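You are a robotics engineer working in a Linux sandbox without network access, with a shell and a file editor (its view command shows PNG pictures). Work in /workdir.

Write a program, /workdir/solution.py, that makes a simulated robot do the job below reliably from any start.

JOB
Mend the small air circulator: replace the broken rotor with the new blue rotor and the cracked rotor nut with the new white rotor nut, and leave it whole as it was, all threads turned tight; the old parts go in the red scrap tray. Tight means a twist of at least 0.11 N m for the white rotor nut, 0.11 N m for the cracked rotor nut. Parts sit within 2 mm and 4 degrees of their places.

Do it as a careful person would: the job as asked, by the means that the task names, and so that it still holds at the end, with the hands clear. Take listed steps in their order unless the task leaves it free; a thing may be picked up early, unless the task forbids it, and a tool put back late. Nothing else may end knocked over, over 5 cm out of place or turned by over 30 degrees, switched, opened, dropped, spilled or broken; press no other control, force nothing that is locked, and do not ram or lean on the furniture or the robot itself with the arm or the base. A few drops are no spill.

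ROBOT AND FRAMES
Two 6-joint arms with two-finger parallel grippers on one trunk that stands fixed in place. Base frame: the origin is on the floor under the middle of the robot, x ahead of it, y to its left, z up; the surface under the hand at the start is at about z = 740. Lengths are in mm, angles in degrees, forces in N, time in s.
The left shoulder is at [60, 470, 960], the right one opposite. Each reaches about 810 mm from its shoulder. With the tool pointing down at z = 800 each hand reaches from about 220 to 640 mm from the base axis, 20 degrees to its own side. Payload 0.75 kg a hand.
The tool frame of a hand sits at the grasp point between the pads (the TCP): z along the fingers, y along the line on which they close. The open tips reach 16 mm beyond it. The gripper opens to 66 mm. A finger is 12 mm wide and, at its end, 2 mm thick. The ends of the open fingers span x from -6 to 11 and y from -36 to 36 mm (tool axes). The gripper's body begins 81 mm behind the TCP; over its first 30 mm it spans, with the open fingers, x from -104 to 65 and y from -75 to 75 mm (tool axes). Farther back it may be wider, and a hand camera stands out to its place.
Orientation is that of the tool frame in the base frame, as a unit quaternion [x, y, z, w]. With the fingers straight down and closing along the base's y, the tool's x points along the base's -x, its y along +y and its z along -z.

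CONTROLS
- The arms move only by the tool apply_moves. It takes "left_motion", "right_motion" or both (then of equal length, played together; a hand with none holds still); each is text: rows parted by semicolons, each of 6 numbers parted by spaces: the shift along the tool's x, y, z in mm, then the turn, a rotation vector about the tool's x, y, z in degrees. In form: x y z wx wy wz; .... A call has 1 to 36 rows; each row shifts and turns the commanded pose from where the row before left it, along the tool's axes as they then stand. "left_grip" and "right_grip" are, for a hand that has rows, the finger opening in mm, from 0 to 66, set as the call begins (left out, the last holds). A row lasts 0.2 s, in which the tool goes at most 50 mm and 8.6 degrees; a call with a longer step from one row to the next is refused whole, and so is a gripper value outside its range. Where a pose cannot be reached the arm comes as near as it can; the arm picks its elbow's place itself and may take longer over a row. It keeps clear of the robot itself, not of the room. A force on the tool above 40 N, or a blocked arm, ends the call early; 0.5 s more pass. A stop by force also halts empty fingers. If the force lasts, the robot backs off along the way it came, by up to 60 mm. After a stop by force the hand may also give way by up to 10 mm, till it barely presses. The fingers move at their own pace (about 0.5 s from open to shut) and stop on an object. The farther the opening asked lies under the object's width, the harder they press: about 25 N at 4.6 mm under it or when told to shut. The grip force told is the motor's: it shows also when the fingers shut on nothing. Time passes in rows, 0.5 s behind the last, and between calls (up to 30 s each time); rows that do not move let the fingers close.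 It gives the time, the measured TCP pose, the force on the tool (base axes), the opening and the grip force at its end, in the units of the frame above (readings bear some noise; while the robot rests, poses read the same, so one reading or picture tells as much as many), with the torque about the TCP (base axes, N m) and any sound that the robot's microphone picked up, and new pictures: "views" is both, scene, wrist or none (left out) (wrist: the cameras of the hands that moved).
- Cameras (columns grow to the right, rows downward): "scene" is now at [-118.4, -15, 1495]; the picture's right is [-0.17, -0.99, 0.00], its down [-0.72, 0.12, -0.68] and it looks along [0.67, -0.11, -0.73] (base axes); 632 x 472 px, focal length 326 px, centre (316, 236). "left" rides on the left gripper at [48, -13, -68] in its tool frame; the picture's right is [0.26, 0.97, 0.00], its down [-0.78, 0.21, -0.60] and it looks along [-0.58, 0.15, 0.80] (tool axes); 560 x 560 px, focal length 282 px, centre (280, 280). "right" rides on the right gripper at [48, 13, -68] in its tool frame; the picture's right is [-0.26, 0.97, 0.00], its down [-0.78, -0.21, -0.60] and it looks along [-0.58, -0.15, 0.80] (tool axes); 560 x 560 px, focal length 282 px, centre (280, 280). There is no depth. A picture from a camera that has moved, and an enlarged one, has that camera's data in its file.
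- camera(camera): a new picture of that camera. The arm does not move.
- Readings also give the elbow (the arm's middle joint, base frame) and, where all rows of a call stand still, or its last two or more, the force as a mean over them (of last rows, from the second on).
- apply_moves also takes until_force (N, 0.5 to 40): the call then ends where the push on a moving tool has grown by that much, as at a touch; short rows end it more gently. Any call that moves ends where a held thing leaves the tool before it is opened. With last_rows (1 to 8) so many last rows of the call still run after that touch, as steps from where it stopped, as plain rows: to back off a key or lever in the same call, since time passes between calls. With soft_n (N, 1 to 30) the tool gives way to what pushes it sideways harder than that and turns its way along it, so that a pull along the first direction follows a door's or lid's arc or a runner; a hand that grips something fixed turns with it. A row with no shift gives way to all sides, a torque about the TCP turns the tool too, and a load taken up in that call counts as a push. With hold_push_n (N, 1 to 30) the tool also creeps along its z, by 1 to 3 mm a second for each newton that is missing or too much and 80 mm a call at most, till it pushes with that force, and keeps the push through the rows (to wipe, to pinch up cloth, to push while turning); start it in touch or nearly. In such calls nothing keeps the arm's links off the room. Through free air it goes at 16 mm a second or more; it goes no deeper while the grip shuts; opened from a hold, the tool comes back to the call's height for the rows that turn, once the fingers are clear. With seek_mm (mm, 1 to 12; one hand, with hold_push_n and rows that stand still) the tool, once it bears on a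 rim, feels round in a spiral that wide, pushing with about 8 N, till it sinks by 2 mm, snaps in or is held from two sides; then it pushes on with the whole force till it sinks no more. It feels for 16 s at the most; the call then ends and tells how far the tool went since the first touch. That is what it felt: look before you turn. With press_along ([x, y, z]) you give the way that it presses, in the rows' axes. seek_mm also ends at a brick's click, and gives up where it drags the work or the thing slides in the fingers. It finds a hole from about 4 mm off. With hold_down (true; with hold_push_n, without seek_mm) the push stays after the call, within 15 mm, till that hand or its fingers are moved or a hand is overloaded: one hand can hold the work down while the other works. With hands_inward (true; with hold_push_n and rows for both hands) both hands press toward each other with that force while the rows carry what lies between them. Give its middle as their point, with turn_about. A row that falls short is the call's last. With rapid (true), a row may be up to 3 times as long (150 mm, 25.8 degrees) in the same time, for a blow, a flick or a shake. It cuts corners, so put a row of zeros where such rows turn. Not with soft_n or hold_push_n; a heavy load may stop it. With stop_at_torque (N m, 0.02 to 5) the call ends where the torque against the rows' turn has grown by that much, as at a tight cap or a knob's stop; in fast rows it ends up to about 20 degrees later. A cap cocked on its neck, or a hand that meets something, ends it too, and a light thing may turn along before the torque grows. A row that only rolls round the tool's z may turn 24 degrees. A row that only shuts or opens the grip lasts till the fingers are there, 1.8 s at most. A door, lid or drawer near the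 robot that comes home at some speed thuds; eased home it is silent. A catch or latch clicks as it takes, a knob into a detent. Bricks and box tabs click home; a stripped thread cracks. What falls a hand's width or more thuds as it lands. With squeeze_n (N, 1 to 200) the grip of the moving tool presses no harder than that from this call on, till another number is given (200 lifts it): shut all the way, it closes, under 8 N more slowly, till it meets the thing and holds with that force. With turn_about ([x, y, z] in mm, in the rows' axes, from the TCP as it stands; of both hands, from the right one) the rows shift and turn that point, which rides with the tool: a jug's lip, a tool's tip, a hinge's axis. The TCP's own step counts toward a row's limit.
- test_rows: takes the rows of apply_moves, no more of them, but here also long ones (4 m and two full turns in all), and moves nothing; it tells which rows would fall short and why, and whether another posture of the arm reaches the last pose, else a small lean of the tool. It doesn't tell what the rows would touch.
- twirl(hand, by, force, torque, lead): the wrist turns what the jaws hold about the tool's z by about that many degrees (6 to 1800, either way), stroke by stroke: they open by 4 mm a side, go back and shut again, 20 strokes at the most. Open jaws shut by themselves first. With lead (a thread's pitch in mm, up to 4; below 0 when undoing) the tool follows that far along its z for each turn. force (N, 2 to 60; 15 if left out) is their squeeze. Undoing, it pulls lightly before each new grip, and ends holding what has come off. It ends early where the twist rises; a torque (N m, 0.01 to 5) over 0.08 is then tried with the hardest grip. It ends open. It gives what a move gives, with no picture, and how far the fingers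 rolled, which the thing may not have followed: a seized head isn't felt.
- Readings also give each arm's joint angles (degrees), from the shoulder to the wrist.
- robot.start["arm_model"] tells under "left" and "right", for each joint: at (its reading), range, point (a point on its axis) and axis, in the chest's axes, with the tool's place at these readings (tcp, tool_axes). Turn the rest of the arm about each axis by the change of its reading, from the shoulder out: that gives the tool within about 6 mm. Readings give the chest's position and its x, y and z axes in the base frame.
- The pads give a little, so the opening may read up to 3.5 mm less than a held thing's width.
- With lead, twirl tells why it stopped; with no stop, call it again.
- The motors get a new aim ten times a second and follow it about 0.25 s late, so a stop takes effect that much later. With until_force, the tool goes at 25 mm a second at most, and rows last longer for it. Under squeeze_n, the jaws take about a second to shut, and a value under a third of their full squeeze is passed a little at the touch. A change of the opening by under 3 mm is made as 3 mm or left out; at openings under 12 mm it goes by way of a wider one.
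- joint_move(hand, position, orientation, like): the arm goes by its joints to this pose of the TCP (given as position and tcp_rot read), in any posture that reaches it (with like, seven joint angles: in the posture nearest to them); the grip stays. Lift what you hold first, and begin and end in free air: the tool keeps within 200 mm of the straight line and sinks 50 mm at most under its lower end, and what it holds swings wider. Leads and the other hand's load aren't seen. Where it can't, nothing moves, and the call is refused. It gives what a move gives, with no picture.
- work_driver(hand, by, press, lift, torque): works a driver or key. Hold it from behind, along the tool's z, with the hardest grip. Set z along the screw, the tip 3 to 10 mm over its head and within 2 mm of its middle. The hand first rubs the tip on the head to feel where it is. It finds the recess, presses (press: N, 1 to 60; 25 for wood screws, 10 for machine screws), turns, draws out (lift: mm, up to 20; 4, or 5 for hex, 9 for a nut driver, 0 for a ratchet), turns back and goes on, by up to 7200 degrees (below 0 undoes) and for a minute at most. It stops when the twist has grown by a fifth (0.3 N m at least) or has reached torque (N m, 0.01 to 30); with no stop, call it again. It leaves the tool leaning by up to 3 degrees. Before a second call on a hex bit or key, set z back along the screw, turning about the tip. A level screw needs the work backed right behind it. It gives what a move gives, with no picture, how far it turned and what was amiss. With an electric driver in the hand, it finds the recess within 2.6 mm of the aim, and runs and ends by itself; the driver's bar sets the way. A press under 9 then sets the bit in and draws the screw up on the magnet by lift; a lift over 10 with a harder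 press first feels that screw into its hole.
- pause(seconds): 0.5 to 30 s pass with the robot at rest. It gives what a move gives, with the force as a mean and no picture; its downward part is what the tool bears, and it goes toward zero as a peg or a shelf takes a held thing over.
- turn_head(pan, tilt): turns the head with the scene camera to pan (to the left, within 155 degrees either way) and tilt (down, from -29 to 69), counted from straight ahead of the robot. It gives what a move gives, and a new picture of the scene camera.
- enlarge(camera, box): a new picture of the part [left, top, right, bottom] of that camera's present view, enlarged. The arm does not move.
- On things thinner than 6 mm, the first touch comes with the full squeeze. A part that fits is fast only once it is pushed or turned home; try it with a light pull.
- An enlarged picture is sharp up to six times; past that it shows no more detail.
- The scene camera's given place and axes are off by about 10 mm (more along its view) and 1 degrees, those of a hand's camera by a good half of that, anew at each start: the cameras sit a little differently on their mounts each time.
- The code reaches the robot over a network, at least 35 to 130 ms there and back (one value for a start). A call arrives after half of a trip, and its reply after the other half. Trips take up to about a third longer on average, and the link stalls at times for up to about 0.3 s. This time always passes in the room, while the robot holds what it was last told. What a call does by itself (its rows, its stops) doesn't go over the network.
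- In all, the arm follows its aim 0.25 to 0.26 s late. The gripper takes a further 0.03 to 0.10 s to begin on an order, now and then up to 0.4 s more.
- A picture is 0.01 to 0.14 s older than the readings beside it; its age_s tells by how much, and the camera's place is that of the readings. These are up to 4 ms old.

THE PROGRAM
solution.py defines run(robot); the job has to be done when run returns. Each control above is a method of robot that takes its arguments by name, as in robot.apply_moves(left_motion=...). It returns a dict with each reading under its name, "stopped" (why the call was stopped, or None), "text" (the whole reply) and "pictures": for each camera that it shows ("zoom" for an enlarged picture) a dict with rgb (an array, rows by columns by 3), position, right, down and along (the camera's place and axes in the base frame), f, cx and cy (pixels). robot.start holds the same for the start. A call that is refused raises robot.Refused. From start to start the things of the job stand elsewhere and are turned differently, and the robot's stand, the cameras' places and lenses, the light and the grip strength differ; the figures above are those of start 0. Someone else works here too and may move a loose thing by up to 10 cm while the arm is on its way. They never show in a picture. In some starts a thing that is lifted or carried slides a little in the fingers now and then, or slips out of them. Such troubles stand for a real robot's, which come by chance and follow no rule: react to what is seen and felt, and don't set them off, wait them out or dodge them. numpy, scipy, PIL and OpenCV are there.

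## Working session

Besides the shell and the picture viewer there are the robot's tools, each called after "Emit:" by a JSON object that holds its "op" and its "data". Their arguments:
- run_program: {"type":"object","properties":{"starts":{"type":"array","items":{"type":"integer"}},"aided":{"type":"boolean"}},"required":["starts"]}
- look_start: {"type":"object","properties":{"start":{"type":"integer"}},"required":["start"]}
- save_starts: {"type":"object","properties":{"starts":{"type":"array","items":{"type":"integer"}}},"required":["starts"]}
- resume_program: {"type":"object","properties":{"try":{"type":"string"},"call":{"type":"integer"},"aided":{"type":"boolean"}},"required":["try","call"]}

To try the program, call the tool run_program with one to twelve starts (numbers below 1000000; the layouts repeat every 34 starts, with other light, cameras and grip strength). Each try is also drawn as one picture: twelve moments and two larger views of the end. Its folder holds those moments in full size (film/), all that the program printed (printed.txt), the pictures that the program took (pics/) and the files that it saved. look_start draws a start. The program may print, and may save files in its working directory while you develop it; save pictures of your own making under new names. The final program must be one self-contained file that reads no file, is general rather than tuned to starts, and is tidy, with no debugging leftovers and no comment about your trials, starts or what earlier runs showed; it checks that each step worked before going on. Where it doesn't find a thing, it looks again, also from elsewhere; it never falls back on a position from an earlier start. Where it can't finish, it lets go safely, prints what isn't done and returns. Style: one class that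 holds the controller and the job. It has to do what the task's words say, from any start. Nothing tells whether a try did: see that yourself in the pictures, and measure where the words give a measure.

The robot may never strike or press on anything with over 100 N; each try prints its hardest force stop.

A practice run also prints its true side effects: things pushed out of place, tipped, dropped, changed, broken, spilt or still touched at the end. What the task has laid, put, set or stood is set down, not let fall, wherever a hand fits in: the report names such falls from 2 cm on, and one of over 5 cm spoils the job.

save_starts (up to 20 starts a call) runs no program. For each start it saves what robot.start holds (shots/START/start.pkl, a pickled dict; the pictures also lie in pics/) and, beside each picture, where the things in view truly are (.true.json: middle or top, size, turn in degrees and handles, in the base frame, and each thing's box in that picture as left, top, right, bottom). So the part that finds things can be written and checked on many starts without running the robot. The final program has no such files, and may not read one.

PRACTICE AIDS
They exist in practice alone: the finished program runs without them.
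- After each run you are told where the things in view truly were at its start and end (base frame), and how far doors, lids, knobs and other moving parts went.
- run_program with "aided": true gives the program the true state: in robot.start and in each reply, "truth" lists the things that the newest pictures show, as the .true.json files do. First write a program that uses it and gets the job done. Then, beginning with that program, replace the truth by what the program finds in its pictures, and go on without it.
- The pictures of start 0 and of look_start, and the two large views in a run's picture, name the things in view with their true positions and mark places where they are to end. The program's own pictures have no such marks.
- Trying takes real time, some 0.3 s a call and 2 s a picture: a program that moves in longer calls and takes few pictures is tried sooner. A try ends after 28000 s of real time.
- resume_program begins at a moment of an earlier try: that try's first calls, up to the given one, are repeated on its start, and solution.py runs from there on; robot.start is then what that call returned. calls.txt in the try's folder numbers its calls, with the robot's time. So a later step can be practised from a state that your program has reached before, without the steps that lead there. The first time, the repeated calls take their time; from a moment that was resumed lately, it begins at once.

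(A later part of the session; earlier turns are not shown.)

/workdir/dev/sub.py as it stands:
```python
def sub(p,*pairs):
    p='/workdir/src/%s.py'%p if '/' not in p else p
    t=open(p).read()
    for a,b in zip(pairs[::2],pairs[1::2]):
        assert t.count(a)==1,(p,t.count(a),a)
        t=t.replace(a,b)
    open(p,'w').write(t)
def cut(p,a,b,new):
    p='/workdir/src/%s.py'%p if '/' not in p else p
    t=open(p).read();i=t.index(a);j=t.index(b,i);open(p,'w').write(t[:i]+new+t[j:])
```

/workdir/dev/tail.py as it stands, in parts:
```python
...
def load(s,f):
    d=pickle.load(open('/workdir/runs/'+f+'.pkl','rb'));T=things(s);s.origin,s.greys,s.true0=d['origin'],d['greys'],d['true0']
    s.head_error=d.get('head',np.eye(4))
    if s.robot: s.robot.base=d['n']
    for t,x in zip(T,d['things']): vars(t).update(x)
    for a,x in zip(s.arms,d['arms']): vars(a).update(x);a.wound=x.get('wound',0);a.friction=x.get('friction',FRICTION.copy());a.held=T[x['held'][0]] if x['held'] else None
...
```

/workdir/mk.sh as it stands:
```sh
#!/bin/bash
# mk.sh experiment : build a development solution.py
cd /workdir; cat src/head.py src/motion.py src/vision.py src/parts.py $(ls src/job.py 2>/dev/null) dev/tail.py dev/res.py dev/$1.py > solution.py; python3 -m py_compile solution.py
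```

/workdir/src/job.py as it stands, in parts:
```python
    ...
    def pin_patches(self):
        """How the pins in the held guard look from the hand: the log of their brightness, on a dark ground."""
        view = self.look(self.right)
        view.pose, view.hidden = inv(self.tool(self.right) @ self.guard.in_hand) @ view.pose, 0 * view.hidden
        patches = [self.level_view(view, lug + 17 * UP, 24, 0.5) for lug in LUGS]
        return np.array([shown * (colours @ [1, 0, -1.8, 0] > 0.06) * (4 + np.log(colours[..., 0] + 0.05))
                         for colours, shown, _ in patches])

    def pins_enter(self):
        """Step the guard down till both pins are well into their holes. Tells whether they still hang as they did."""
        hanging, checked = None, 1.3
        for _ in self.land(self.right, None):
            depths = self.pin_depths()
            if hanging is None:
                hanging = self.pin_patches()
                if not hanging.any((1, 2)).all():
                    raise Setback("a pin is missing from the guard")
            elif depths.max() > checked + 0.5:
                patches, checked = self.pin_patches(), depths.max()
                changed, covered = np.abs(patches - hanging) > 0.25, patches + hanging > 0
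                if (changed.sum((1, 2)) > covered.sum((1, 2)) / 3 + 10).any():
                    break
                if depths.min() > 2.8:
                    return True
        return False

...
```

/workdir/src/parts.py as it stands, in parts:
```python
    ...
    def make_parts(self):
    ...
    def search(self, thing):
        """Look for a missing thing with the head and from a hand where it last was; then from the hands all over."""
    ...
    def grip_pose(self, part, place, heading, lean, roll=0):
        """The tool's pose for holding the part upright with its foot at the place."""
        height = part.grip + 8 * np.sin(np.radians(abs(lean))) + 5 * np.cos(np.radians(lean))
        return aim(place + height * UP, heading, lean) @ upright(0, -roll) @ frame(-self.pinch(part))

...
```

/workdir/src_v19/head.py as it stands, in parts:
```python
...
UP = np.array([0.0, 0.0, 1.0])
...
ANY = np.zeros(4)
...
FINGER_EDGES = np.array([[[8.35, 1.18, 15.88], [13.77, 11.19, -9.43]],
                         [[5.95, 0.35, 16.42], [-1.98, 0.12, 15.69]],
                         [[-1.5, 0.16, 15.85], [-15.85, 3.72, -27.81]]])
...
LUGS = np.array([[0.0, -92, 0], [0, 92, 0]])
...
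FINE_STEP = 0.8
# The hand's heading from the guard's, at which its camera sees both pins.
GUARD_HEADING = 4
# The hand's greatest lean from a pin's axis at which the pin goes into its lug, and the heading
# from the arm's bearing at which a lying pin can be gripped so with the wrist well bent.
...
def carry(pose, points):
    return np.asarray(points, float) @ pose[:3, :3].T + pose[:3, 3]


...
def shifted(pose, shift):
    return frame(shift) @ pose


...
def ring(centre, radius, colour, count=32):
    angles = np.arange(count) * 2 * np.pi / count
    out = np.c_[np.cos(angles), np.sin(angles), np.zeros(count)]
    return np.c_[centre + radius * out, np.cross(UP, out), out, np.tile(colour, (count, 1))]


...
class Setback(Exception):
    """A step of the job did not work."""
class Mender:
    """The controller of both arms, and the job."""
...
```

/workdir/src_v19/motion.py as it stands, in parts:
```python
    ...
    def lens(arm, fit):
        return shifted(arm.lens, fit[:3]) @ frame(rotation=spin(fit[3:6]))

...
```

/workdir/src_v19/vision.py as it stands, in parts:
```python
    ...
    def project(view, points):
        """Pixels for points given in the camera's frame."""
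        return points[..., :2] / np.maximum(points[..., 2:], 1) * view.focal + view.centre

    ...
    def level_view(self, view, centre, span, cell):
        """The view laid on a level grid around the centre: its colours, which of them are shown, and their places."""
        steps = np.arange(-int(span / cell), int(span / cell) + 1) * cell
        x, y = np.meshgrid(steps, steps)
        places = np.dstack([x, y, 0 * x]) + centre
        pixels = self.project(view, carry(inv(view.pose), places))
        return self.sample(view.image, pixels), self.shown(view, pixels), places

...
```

View /workdir/pics/m.png

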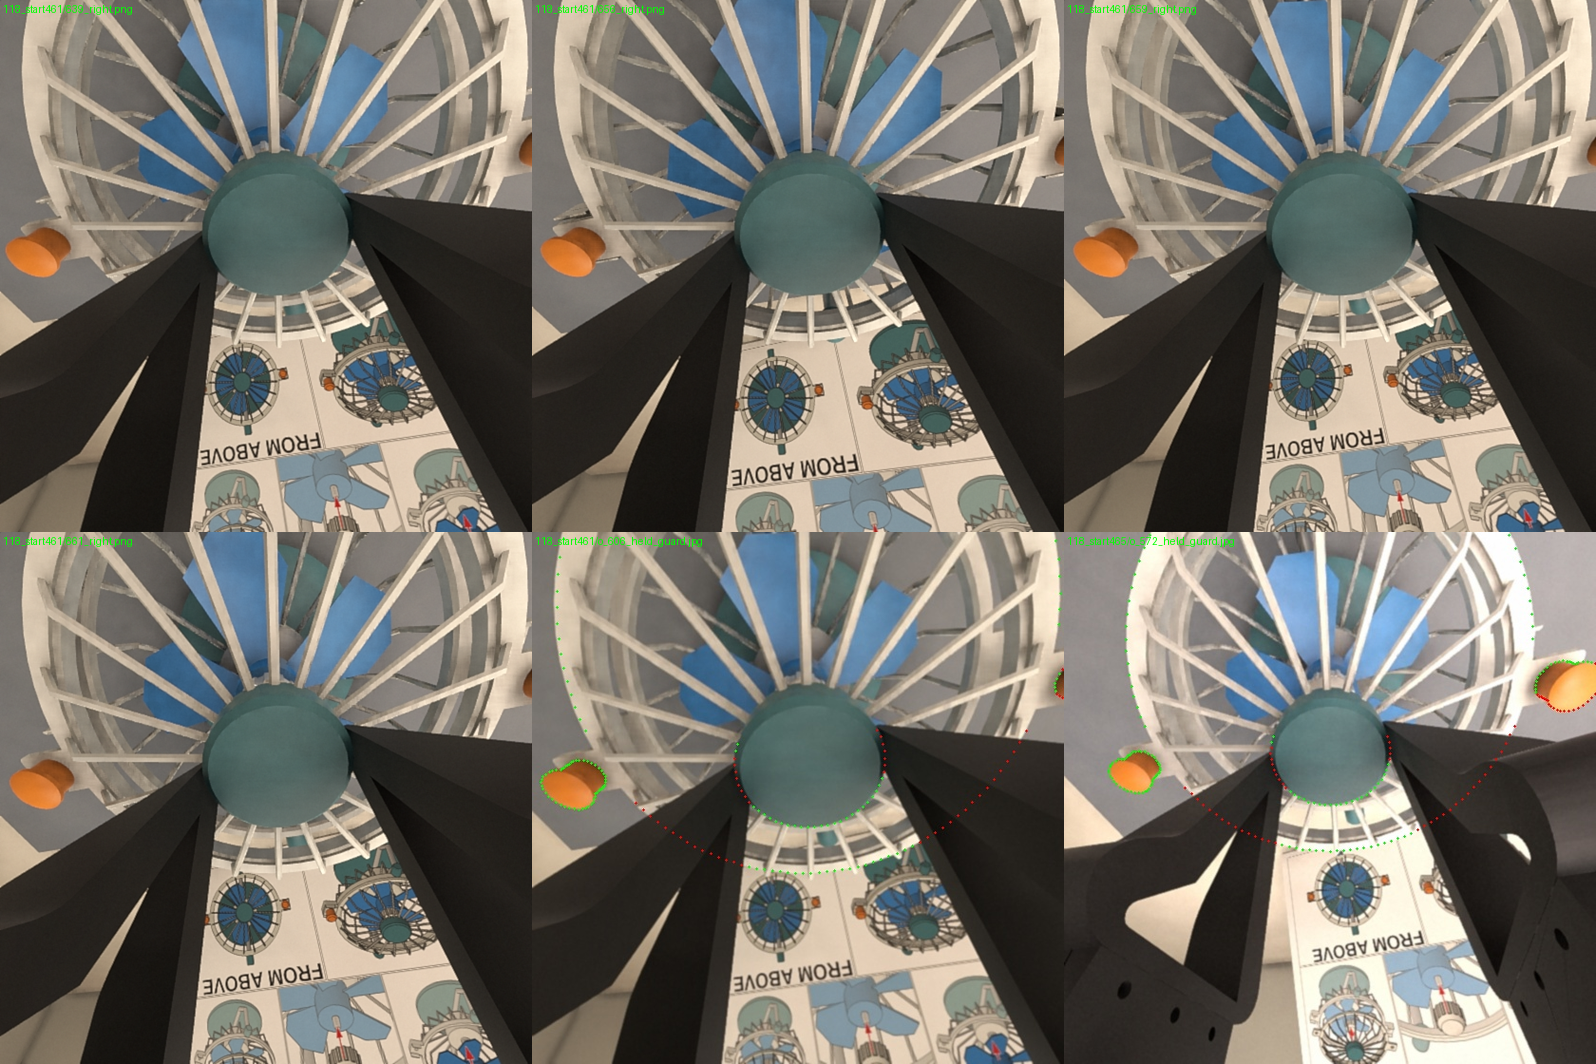

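```bash
cd /workdir && python3 - <<'E'
import glob,json,numpy as np,re
F={}
for f in glob.glob('runs/*/pics/000_right.json'):
    n=int(re.search(r'start(\d+)',f).group(1))
    if n not in F:
        d=json.load(open(f));F[n]=d
d=list(F.values())[0];print(d.keys())
A=np.array([[d['f'],d['cx'],d['cy']] for d in F.values()]);print(len(A),np.percentile(A,[0,2,10,50,90,98,100],axis=0).round())
print({n:round(F[n]['f']) for n in (461,411,435,459,400,465,463)})
E
sed -n 260,468p src/parts.py; grep -n GUARD_HEADING src/*.py
```

```text
dict_keys(['position', 'right', 'down', 'along', 'f', 'cx', 'cy', 'age_s'])
177 [[282. 280. 280.]
 [282. 280. 280.]
 [282. 280. 280.]
 [282. 280. 280.]
 [282. 280. 280.]
 [282. 280. 280.]
 [282. 280. 280.]]
{461: 282, 411: 282, 435: 282, 459: 282, 400: 282, 465: 282, 463: 282}
            finds.append((score.max(), places.reshape(-1, 3)[score.argmax()]))
        return max(finds, key=lambda find: find[0])[1]

    def match_views(self, views, part, pose):
        """Fit a part's whole pose to several views. Gives the share of its outline that fits, and the pose."""
        for reach in (2.5 * part.pitch, part.pitch, part.pitch / 2):
            spread, shares = np.diag(np.square([1, 1, 1, 2, 2, 2])) * reach ** 2, []
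            for view in views:
                relative = inv(view.pose) @ pose
                pixels = reach * view.focal / norm(relative[:3, 3])
                result = self.match(view, relative, part.outline, spread, pixels, grain=1.3)
                pose, spread = view.pose @ result.pose, inv(inv(spread) + result.information) + 0.2 * np.eye(6)
                shares.append(result.share)
        return np.mean(shares), pose

    def floor(self, place):
        """The height of the tray's floor at this place, or the board's, or that of the table beside it."""
        if self.tray.seen and self.beside_tray(place) < 0:
            return TRAY_FLOOR
        return 0 if (BOARD[0] < place[:2]).all() and (place[:2] < BOARD[1]).all() else TABLE_LEVEL

    def beside_tray(self, place):
        """How far places lie outside the tray's rim."""
        return (np.abs((place[..., :2] - self.tray.pose[:2, 3]) @ self.tray.pose[:2, :2]) - TRAY).max(-1)

    # ------------------------------------------------------------------ planning

    @staticmethod
    def pinch(part):
        """The point between the pads that lies on the held part's axis."""
        return np.array([part.pinch, 0, 11.0])

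    def grip_pose(self, part, place, heading, lean, roll=0):
        """The tool's pose for holding the part upright with its foot at the place."""
        height = part.grip + 8 * np.sin(np.radians(abs(lean))) + 5 * np.cos(np.radians(lean))
        return aim(place + height * UP, heading, lean) @ upright(0, -roll) @ frame(-self.pinch(part))

    @staticmethod
    def carry_pose(part, target, heading):
        """The tool's pose that stands the held part at the target; without a heading, turned like it, too."""
        tool = inv(part.in_hand)
        if heading is None:
            return target @ tool
        return upright(target[:3, 3], heading + 90 - bearing(tool[:3, 1])) @ tool

    def bulk(self, but):
        """Upright cylinders round all that stands about, but for one part."""
        rows = [np.c_[carry(self.fan.pose, FAN_BULK[:, :3] * [1, 1, 0])[:, :2], FAN_BULK[:, 2:]],
                [[x, y, 16, 12] for x, y, _ in HOLDERS]]
        for part in self.parts:
            if part is not but and (part.state == "loose" or part.state == "fitted" == self.guard.state):
                radius = 72 if part is self.guard and but in self.pins and but.state == "held" else part.radius
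                rows.append([[*part.pose[:2, 3], radius, part.level + part.height]])
        return np.vstack(rows)

    def clearance(self, arm, part, pose, body_only=False):
        """How far the open hand keeps from all else at this pose."""
        fingers = mirrored(FINGER_CORNERS + [0, part.width / 2 + 7, 0])
        points = carry(pose, np.vstack([fingers, mirrored(BODY_CORNERS), carry(arm.lens, CAMERA_CORNERS)]))
        bulk = self.bulk(part)
        beside = norm(points[:, None, :2] - bulk[:, :2], axis=2) - bulk[:, 2]
        rooms = np.maximum(beside - 2, points[:, 2:] - bulk[:, 3]).min(1)
        body = points[len(fingers):]
        ground = np.where(self.beside_tray(body) < 25, 27, 5)
        return min((body[:, 2] - ground).min(), rooms[len(fingers) * body_only:].min())

    def heading_for(self, arm, part, place, lean):
        """The most fitting heading at which the arm can hold the part at this place and above it, or None."""
        best = self.azimuth(arm, place)
        if part is self.guard:
            turn = turn_of(self.fan.pose) if place[2] > 50 else turn_of(part.pose) * (part.state == "loose")
            headings = [turn + GUARD_HEADING]
        elif part in self.pins and place[2] > 50:
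            headings = np.linspace(turn_of(self.fan.pose), best, 5)
        elif part in self.pins and norm(place - self.seat_of(part)) > 5:
            headings = [best + PIN_HEADING]
        else:
            headings = best + np.array(sorted(range(-150, 151, 15), key=abs))
        poses = [self.grip_pose(part, place, heading, lean) for heading in headings]
        rooms = [10 if place[2] > 50 else min(self.clearance(arm, part, pose), 10) for pose in poses]
        for k in sorted(range(len(poses)), key=lambda k: 0.4 * k - rooms[k]):
            if rooms[k] > 3 and all(self.joints_for(arm, shifted(poses[k], lift * UP), 10) is not None
                                    for lift in (part.entry + 26, 0)):
                return headings[k]
        return None

    def plan(self, arm, part, places, leans=range(0, 51, 5)):
        """The least lean at which the arm can hold the part at all these places, with a heading for each."""
        for lean in leans:
            headings = [self.heading_for(arm, part, place, lean) for place in places]
            if None not in headings:
                return SimpleNamespace(lean=lean, headings=headings)
        return None

    def handiest(self, part):
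        """The arm that can pick a standing part up with the least lean, if any can."""
        plans = [(plan.lean, k) for k, arm in enumerate(self.arms)
                 if (plan := self.plan(arm, part, [part.pose[:3, 3]]))]
        return self.arms[min(plans)[1]] if plans else None

    def taker(self, part):
        """The arm that brings a part to its place."""
        return self.left if part in (self.old_nut, self.old_rotor) else self.right

    def plan_fallen(self, part):
        """The arm, lean and tool pose for a fallen part, if any: fingers level, as nearly along its axis as may be.

        A pin that can't be had so is taken crosswise, to be laid down anew.
        A grip that has just failed comes last, as does one with a finger on the board's edge.
        """
        small, choices = part.radius < 20, []
        for lean in range(-180, 180, 5) if small else range(-30, 31, 10):
            for heading in bearing(part.pose[2, :3]) + np.arange(0, 360, 15):
                pose = part.pose @ (aim(part.core * UP, heading, lean) @ frame(-self.pinch(part)) if small
                                    else self.grip_pose(part, 0, heading, lean))
                pose, on_edge = self.above_ground(part, pose)
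                for arm in self.arms if abs(pose[2, 1]) < 0.15 else ():
                    away = abs(wrapped(bearing(pose[:3, 1]) - 90 - self.azimuth(arm, pose[:3, 3])))
                    cost = 180 - tilt_of(pose) if small and arm is self.left is self.taker(part) else abs(lean)
                    if part in self.pins and (cost > PIN_LEAN or arm is self.left):
                        cost = 50 + abs(lean + 80)
                    failed = small and part.shaken and abs(lean - part.lean) < 25
                    cost += 60 * (arm is not self.taker(part)) + 70 * failed + 90 * on_edge
                    choices.append((cost + away / 15, arm, lean, pose))
        for _, arm, lean, pose in sorted(choices, key=lambda choice: choice[0]):
            if (arm is self.right or part is not self.guard) and self.gets_at(arm, part, pose):
                return arm, lean, pose
        return None

    def above_ground(self, part, pose):
        """The pose lifted till the open fingers clear the ground, and whether one of them is over a step in it.

        The hand then stands off from the step, so that shutting the fingers draws the part away from it.
        """
        tips = mirrored(FINGER_CORNERS[:2] + [0, part.width / 2 + 9, 0])
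        level, side = max((self.floor(carry(pose, tip)), np.sign(tip[1])) for tip in tips)
        on_edge = level > part.level
        lift = (level + 0.5 if on_edge else part.level + 2) - carry(pose, FINGER_EDGES)[..., 2].min()
        return shifted(pose, max(lift, 0) * UP - 4 * side * on_edge * pose[:3, 1]), on_edge

    def gets_at(self, arm, part, pose):
        """Whether the hand can come to this pose along its fingers, which go wherever the part lies."""
        return all(self.clearance(arm, part, stop, stop is pose) > 4 and self.joints_for(arm, stop, 10) is not None
                   for stop in (pose, pose @ frame(-2 * HOVER * UP)))

    def least_lean(self, part, heading, spare=4):
        """How far the right hand must lean to reach a part on the fan at this heading, with some reach to spare."""
        for lean in range(45):
            pose = self.grip_pose(part, part.pose[:3, 3] + 8 * UP, heading, lean)
            if self.joints_for(self.right, pose, spare) is not None:
                break
        return lean

    def rim_grip(self):
        """The tool's pose for holding the open fan by its rim, between the lug and the knob on the right arm's side."""
        turn = self.azimuth(self.right, self.fan.pose[:3, 3]) - turn_of(self.fan.pose)
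        return self.fan.pose @ upright(0, np.clip(turn, 24, 66)) @ aim(RIM_GRIP, 90) @ frame(-self.pinch(self.rim))

    def fan_fits(self, part):
        """Whether the fan stands on the board, clear of all things, where the right hand can slide it."""
        place, others = self.fan.pose[:2, 3], self.bulk(part)[len(FAN_BULK):]
        others = np.vstack([others, [*part.pose[:2, 3], part.radius, 0]])
        room = min((norm(others[:, :2] - place, axis=1) - others[:, 2]).min() - 8, self.beside_tray(place) - 8,
                   *(place - BOARD[0]), *(BOARD[1] - place))
        stretch = norm((self.rim_grip() - self.mount(self.right))[:2, 3])
        return room > FAN_FOOT and stretch > 280 and self.joints_for(self.right, self.rim_grip(), 10) is not None

    def place_for_fan(self, part, planner):
        """The nearest place for the fan, if any, at which the planner would find a way to the part.

        The arm is stiff enough to slide the fan only along its own bearing, and not when it is folded up.
        """
        standing, outward = self.fan.pose, along(self.azimuth(self.right, self.fan.pose[:3, 3]))
        for length in sorted([*range(-140, -20, 20), *range(40, 141, 20)], key=abs):
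            path = np.linspace(standing[:3, 3], standing[:3, 3] + length * outward, 12)
            helps = norm((path[1:] - part.pose[:3, 3])[:, :2], axis=1).min() > FAN_FOOT + part.radius - 3
            for place in path[[-1, -3]]:
                self.fan.pose = frame(place, standing[:3, :3])
                helps, self.fan.pose = helps and self.fan_fits(part) and planner(part), standing
            if helps:
                return path[-1]
        return None

    def guard_rest(self):
        """The first rest for the guard within reach that is clear of fallen pins, and of where it stands now."""
        places = [part.pose[:2, 3] for part in self.pins if part.state == "fallen"]
        places += [self.guard.pose[:2, 3]] * (self.guard.state == "loose")
        return max(GUARD_RESTS, key=lambda rest: (bool(self.plan(self.right, self.guard, [rest], [self.guard.lean])),
                                                  min([140] + [norm(rest[:2] - place) for place in places])))

    def free_spot(self, arm, part):
        """A free spot on the board that this arm and the part's taker reach, with the fingers as upright as may be."""
        arms, bulk = (arm, self.taker(part)), self.bulk(part)
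        if self.fan_home is not None:
            bulk = np.vstack([bulk, [*self.fan_home[:2], self.fan.radius, 0]])
        spots = [np.array([x, y, 0.0]) for x in range(-160, 60, 10) for y in range(-250, 300, 10)]
        spots.sort(key=lambda spot: max(abs(norm(spot - self.mount(arm)[:3, 3]) - 520) for arm in arms))
        if part in self.pins and arm is self.right:
            grips = [upright(0, PIN_HEADING + turn) @ aim([-back, 0, 6], 0, 49) @ frame(-self.pinch(part))
                     for turn in (-15, 15) for back in (0, 25)]
            spots = [spot for spot in spots
                     if all(self.gets_at(arm, part, upright(spot, self.azimuth(arm, spot)) @ grip) for grip in grips)]
        for margin, leans in ((60 if arm is arms[1] else 20, (0, 10)), (20, (0, 20)), (10, (0, 10, 20, 30, 40))):
            for spot in spots:
                room = min((norm(bulk[:, :2] - spot[:2], axis=1) - bulk[:, 2]).min(), self.beside_tray(spot))
                if room > part.radius + margin and all(
                        self.plan(arm, part, [spot], [part.lean] if arm.held is part else leans) for arm in arms):
                    return spot
        raise Setback("there is no room to set the %s down" % part.name)
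src/head.py:67:GUARD_HEADING = 4
src/parts.py:331:            headings = [turn + GUARD_HEADING]
```

```bash
cd /workdir && for s in 461 465; do cat runs/118_start$s/pics/000_right.json | tr -d '\n '; echo; python3 -c "
import pickle,numpy as np,cv2,glob
np.set_printoptions(precision=1,suppress=True)
d=pickle.load(open('runs/118_start$s/s01.pkl','rb'));print(d['arms'][1]['fit'][:6]);print(cv2.imread('runs/118_start$s/pics/000_right.png').shape, cv2.imread(sorted(glob.glob('runs/118_start$s/o_*held_guard.jpg'))[-1]).shape)
"; done; cat runs/118_start461/pics/639_right.json | tr -d '\n '; cat mont.py; python3 mont.py 4 0.7 runs/118_start461/pics/000_right.png runs/118_start465/pics/000_right.png  runs/118_start459/pics/000_right.png start0/pics/000_right.png
```

```text
{"position":[258.8,-162.6,1186.6],"right":[0.2507,0.968,-0.0174],"down":[0.7845,-0.1926,0.5894],"along":[0.5672,-0.1614,-0.8077],"f":281.5,"cx":280.0,"cy":280.0,"age_s":0.031}
[-6.2 -7.2 11.5  0.4  0.3  0.7]
(560, 560, 3) (560, 560, 3)
{"position":[359.5,-417.0,1173.0],"right":[0.2546,0.9671,-0.0056],"down":[0.7884,-0.2042,0.5803],"along":[0.5601,-0.1521,-0.8144],"f":281.5,"cx":280.0,"cy":280.0,"age_s":0.055}
[-0.3 -1.6 -7.6 -0.2 -0.3  0.4]
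(560, 560, 3) (560, 560, 3)
{"position":[380.7,-79.0,981.8],"right":[0.2106,0.9776,-0.0003],"down":[0.8075,-0.1737,0.5638],"along":[0.5511,-0.119,-0.826],"f":281.5,"cx":280.0,"cy":280.0,"age_s":0.048}import sys
from PIL import Image, ImageDraw
def mont(out,files,cols=2,scale=1):
    ims=[Image.open(f).convert('RGB') for f in files]
    ims=[i.resize((int(i.width*scale),int(i.height*scale)),Image.LANCZOS) for i in ims]
    w=max(i.width for i in ims);h=max(i.height for i in ims)
    W=Image.new('RGB',(w*cols,h*((len(ims)+cols-1)//cols)))
    for k,i in enumerate(ims):
        ImageDraw.Draw(i).text((3,3),files[k].replace('runs/','').replace('/pics',''),fill=(0,255,0))
        W.paste(i,(w*(k%cols),h*(k//cols)))
    W.save(out)
if __name__=='__main__':
    mont('/workdir/pics/m.png',sys.argv[3:],int(sys.argv[1]),float(sys.argv[2]))
```

View /workdir/pics/m.png

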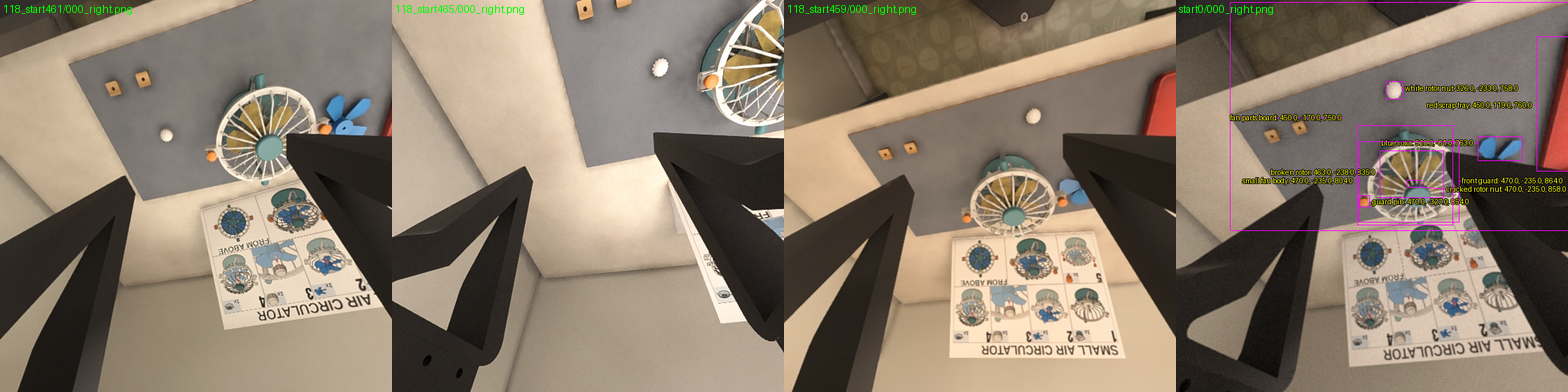

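```bash
cd /workdir && cat > dev/t_head.py <<'E'
import pickle,glob,sys,re
exec(open('/workdir/src/head.py').read()+open('/workdir/src/motion.py').read()+open('/workdir/src/vision.py').read()+open('/workdir/src/parts.py').read())
np.set_printoptions(precision=2,suppress=True,linewidth=200)
s=Mender.__new__(Mender);s.make_parts()
F={}
for f in sorted(glob.glob('/workdir/runs/*/s01.pkl')):
    if int(f.split('/')[3][:3])<60: continue
    a=pickle.load(open(f,'rb'))['arms'][1];F[int(re.search(r'start(\d+)',f).group(1))]=a
fits=np.array([a['fit'][:6] for a in F.values()]);print(len(F),fits.mean(0),fits.std(0),fits.min(0),fits.max(0))
pts=np.vstack([ring(z*UP,r,ANY,24)[:,:3] for z,r in ((11,7),(14,7),(17,7),(20,7),(23,8.5))])
def vis(a,th,dz=0,dx=0):
    arm=SimpleNamespace(**a);lens=s.lens(arm,arm.fit)
    tool=shifted(s.grip_pose(s.guard,np.zeros(3),th,0),[dx,0,-1.2+dz]);out=[]
    v=SimpleNamespace(focal=281.5,centre=np.array([280,280]))
    for lug,side in zip(LUGS,(-1,1)):
        px=s.project(v,carry(inv(tool@lens),pts+lug-.8*UP))
        e=s.project(v,carry(inv(lens),(FINGER_EDGES[0]+[0,20.3,0])*[1,side,1]))
        above=px[:,1]<e[0,1]+(px[:,0]-e[0,0])*(e[1,1]-e[0,1])/(e[1,0]-e[0,0])
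        out.append((above&(px[:,0]>3)&(px[:,0]<557)).mean())
    return out
TH=[-12,-10,-8,-6,-4,-2,0,2,4,6]
V=np.array([[vis(a,t) for t in TH] for a in F.values()])
print(TH)
for q in (0,2,5,10,50): print(q,np.percentile(V[...,1],q,axis=0),np.percentile(V[...,0],q,axis=0))
for n in (461,411,435,459,400,465): print(n,np.array([vis(F[n],t) for t in TH]).T.ravel())
print('best',np.percentile(V.min(2).max(1),[0,2,5,10,50]))
E
python3 dev/t_head.py
```

```text
122 [ 0.15 -1.67  0.03 -0.02 -0.08  0.11] [4.95 3.71 6.5  0.36 0.33 0.34] [-13.47 -11.39 -14.64  -1.03  -0.95  -0.73] [11.61  6.86 17.07  0.65  0.81  1.21]
[-12, -10, -8, -6, -4, -2, 0, 2, 4, 6]
0 [0. 0. 0. 0. 0. 0. 0. 0. 0. 0.] [0.   0.15 0.36 0.51 0.67 0.85 0.88 0.81 0.71 0.59]
2 [0.   0.   0.   0.   0.   0.   0.03 0.04 0.07 0.11] [0.12 0.31 0.47 0.62 0.8  0.94 0.99 0.97 0.92 0.86]
5 [0.   0.   0.   0.02 0.03 0.04 0.08 0.11 0.14 0.17] [0.32 0.46 0.61 0.82 0.97 1.   1.   1.   0.98 0.95]
10 [0.04 0.05 0.05 0.07 0.09 0.12 0.16 0.19 0.23 0.33] [0.36 0.51 0.67 0.88 0.98 1.   1.   1.   1.   0.98]
50 [0.5  0.5  0.51 0.55 0.57 0.62 0.66 0.72 0.77 0.82] [0.64 0.85 0.97 1.   1.   1.   1.   1.   1.   1.  ]
461 [0.59 0.78 0.95 1.   1.   1.   1.   1.   1.   0.97 0.   0.   0.   0.   0.   0.   0.03 0.04 0.07 0.11]
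411 [0.5  0.64 0.85 0.97 1.   1.   1.   1.   1.   0.98 0.   0.   0.   0.   0.01 0.03 0.04 0.08 0.11 0.17]
435 [0.75 0.93 1.   1.   1.   1.   1.   1.   0.98 0.95 0.   0.   0.   0.   0.   0.01 0.03 0.04 0.09 0.12]
459 [0.5  0.64 0.85 0.97 1.   1.   1.   1.   0.97 0.95 0.01 0.02 0.03 0.03 0.04 0.07 0.1  0.12 0.17 0.21]
400 [1.   1.   1.   1.   1.   1.   1.   1.   1.   1.   0.03 0.04 0.05 0.06 0.08 0.11 0.14 0.17 0.22 0.3 ]
465 [0.5  0.63 0.85 0.97 1.   1.   1.   1.   1.   1.   0.72 0.73 0.77 0.79 0.81 0.83 0.88 0.9  0.94 0.95]
best [0.   0.11 0.17 0.33 0.82]
```

```bash
cd /workdir && sed -i 's/^TH=.*/TH=[2,4,6,8,10,12,14,16,18,20]/' dev/t_head.py && python3 dev/t_head.py
```

```text
122 [ 0.15 -1.67  0.03 -0.02 -0.08  0.11] [4.95 3.71 6.5  0.36 0.33 0.34] [-13.47 -11.39 -14.64  -1.03  -0.95  -0.73] [11.61  6.86 17.07  0.65  0.81  1.21]
[2, 4, 6, 8, 10, 12, 14, 16, 18, 20]
0 [0.   0.   0.   0.   0.02 0.04 0.03 0.   0.   0.  ] [0.81 0.71 0.59 0.5  0.41 0.29 0.18 0.11 0.05 0.03]
2 [0.04 0.07 0.11 0.15 0.2  0.21 0.15 0.07 0.   0.  ] [0.97 0.92 0.86 0.76 0.66 0.56 0.49 0.41 0.31 0.23]
5 [0.11 0.14 0.17 0.21 0.24 0.3  0.26 0.18 0.13 0.03] [1.   0.98 0.95 0.9  0.83 0.74 0.67 0.56 0.49 0.43]
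10 [0.19 0.23 0.33 0.4  0.41 0.42 0.36 0.29 0.25 0.13] [1.   1.   0.98 0.95 0.9  0.83 0.75 0.68 0.57 0.51]
50 [0.72 0.77 0.82 0.87 0.91 0.94 0.93 0.85 0.7  0.54] [1.   1.   1.   1.   1.   1.   1.   0.97 0.95 0.91]
461 [1.   1.   0.97 0.93 0.88 0.8  0.7  0.62 0.53 0.47 0.04 0.07 0.11 0.16 0.21 0.32 0.26 0.18 0.16 0.14]
411 [1.   1.   0.98 0.95 0.9  0.83 0.75 0.68 0.58 0.51 0.08 0.11 0.17 0.21 0.3  0.29 0.2  0.17 0.14 0.08]
435 [1.   0.98 0.95 0.9  0.82 0.74 0.67 0.56 0.49 0.42 0.04 0.09 0.12 0.18 0.23 0.34 0.44 0.48 0.5  0.44]
459 [1.   0.97 0.95 0.9  0.82 0.72 0.64 0.55 0.47 0.41 0.12 0.17 0.21 0.3  0.38 0.42 0.36 0.28 0.24 0.21]
400 [1.   1.   1.   1.   1.   0.99 0.96 0.94 0.88 0.82 0.17 0.22 0.3  0.38 0.43 0.51 0.57 0.68 0.78 0.81]
465 [1.   1.   1.   1.   1.   1.   1.   1.   1.   1.   0.9  0.94 0.95 0.97 1.   0.97 0.86 0.65 0.5  0.37]
best [0.07 0.29 0.4  0.49 0.95]
```

```bash
cd /workdir && python3 - <<'E'
exec(open('/workdir/dev/sub.py').read())
sub('head','''# The hand's heading from the guard's, at which its camera sees both pins.
GUARD_HEADING = 4
''','')
sub('parts','headings = [turn + GUARD_HEADING]','headings = [turn + self.guard_heading(arm)]',
'''    def heading_for(self, arm''','''    def guard_heading(self, arm):
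        """The hand's heading from the guard's: no more than brings the left pin, too, into its camera's view."""
        for heading in range(4, 13, 2):
            camera = self.grip_pose(self.guard, 0, heading, 0) @ self.lens(arm, arm.fit)
            ray = carry(inv(camera), LUGS[1] + 13 * UP)
            if ray[0] < ray[2]:
                break
        return heading

    def heading_for(self, arm''')
sub('job','''        patches = [self.level_view(view, lug + 17 * UP, 24, 0.5) for lug in LUGS]
        return np.array([shown * (colours @ [1, 0, -1.8, 0] > 0.06) * (4 + np.log(colours[..., 0] + 0.05))
                         for colours, shown, _ in patches])
''','''        patches = np.array([shown * (colours @ [1, 0, -1.8, 0] > 0.06) * (4 + np.log(colours[..., 0] + 0.05))
                            for colours, shown, _ in (self.level_view(view, lug + 17 * UP, 24, 0.5) for lug in LUGS)])
        in_view = self.shown(view, self.project(view, carry(inv(view.pose), 0.96 * LUGS + 11 * UP)))
        if not patches[in_view].any((1, 2)).all():
            raise Setback("a pin is missing from the guard")
        return patches
''','''                if not hanging.any((1, 2)).all():
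                    raise Setback("a pin is missing from the guard")
''','')
E
cat >> dev/t_head.py <<'E'
H={n:s.guard_heading(SimpleNamespace(**a)) for n,a in F.items()};print(np.unique(list(H.values()),return_counts=True))
print(sorted([(round(vis(F[n],h)[1],2),round(vis(F[n],h)[0],2),n,h) for n,h in H.items()]).__repr__().replace('np.float64','')[:1100])
E
python3 dev/t_head.py | tail -2
```

```text
(array([ 4,  6,  8, 10, 12]), array([107,   5,   3,   2,   5]))
[((0.04), (0.87), 50, 12), ((0.08), (0.72), 320, 10), ((0.28), (0.93), 39, 8), ((0.29), (0.96), 363, 6), ((0.29), (1.0), 13, 4), ((0.29), (1.0), 31, 4), ((0.3), (0.29), 345, 12), ((0.3), (0.9), 411, 10), ((0.3), (0.9), 459, 8), ((0.3), (1.0), 1, 4), ((0.3), (1.0), 400, 6), ((0.32), (0.8), 461, 12), ((0.32), (1.0), 206, 6), ((0.32), (1.0), 318, 8), ((0.32), (1.0), 321, 4), ((0.32), (1.0), 378, 6), ((0.32), (1.0), 417, 6), ((0.33), (0.92), 209, 12), ((0.34), (0.74), 435, 12), ((0.34), (1.0), 33, 4), ((0.34), (1.0), 438, 4), ((0.36), (1.0), 3, 4), ((0.36), (1.0), 5, 4), ((0.36), (1.0), 373, 4), ((0.36), (1.0), 376, 4), ((0.37), (1.0), 463, 4), ((0.38), (1.0), 352, 4), ((0.41), (0.9), 200, 4), ((0.41), (1.0), 375, 4), ((0.43), (1.0), 48, 4), ((0.45), (1.0), 38, 4), ((0.46), (1.0), 424, 4), ((0.51), (1.0), 6, 4), ((0.51), (1.0), 470, 4), ((0.52), (1.0), 18, 4), ((0.54), (1.0), 9, 4), ((0.54), (1.0), 464, 4), ((0.55), (1.0), 381, 4), ((0.55), (1.0), 406, 4), ((0.56), (1.0), 370, 4), ((0.56), (1.0), 473, 4), ((0.57), (1.0), 468, 4), ((0.59), (0.98), 26, 4), ((0.6), (1.0), 394, 4), ((0.62), 
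```

```bash
cd /workdir && ./mk.sh y2
```

```text
(no output)
```

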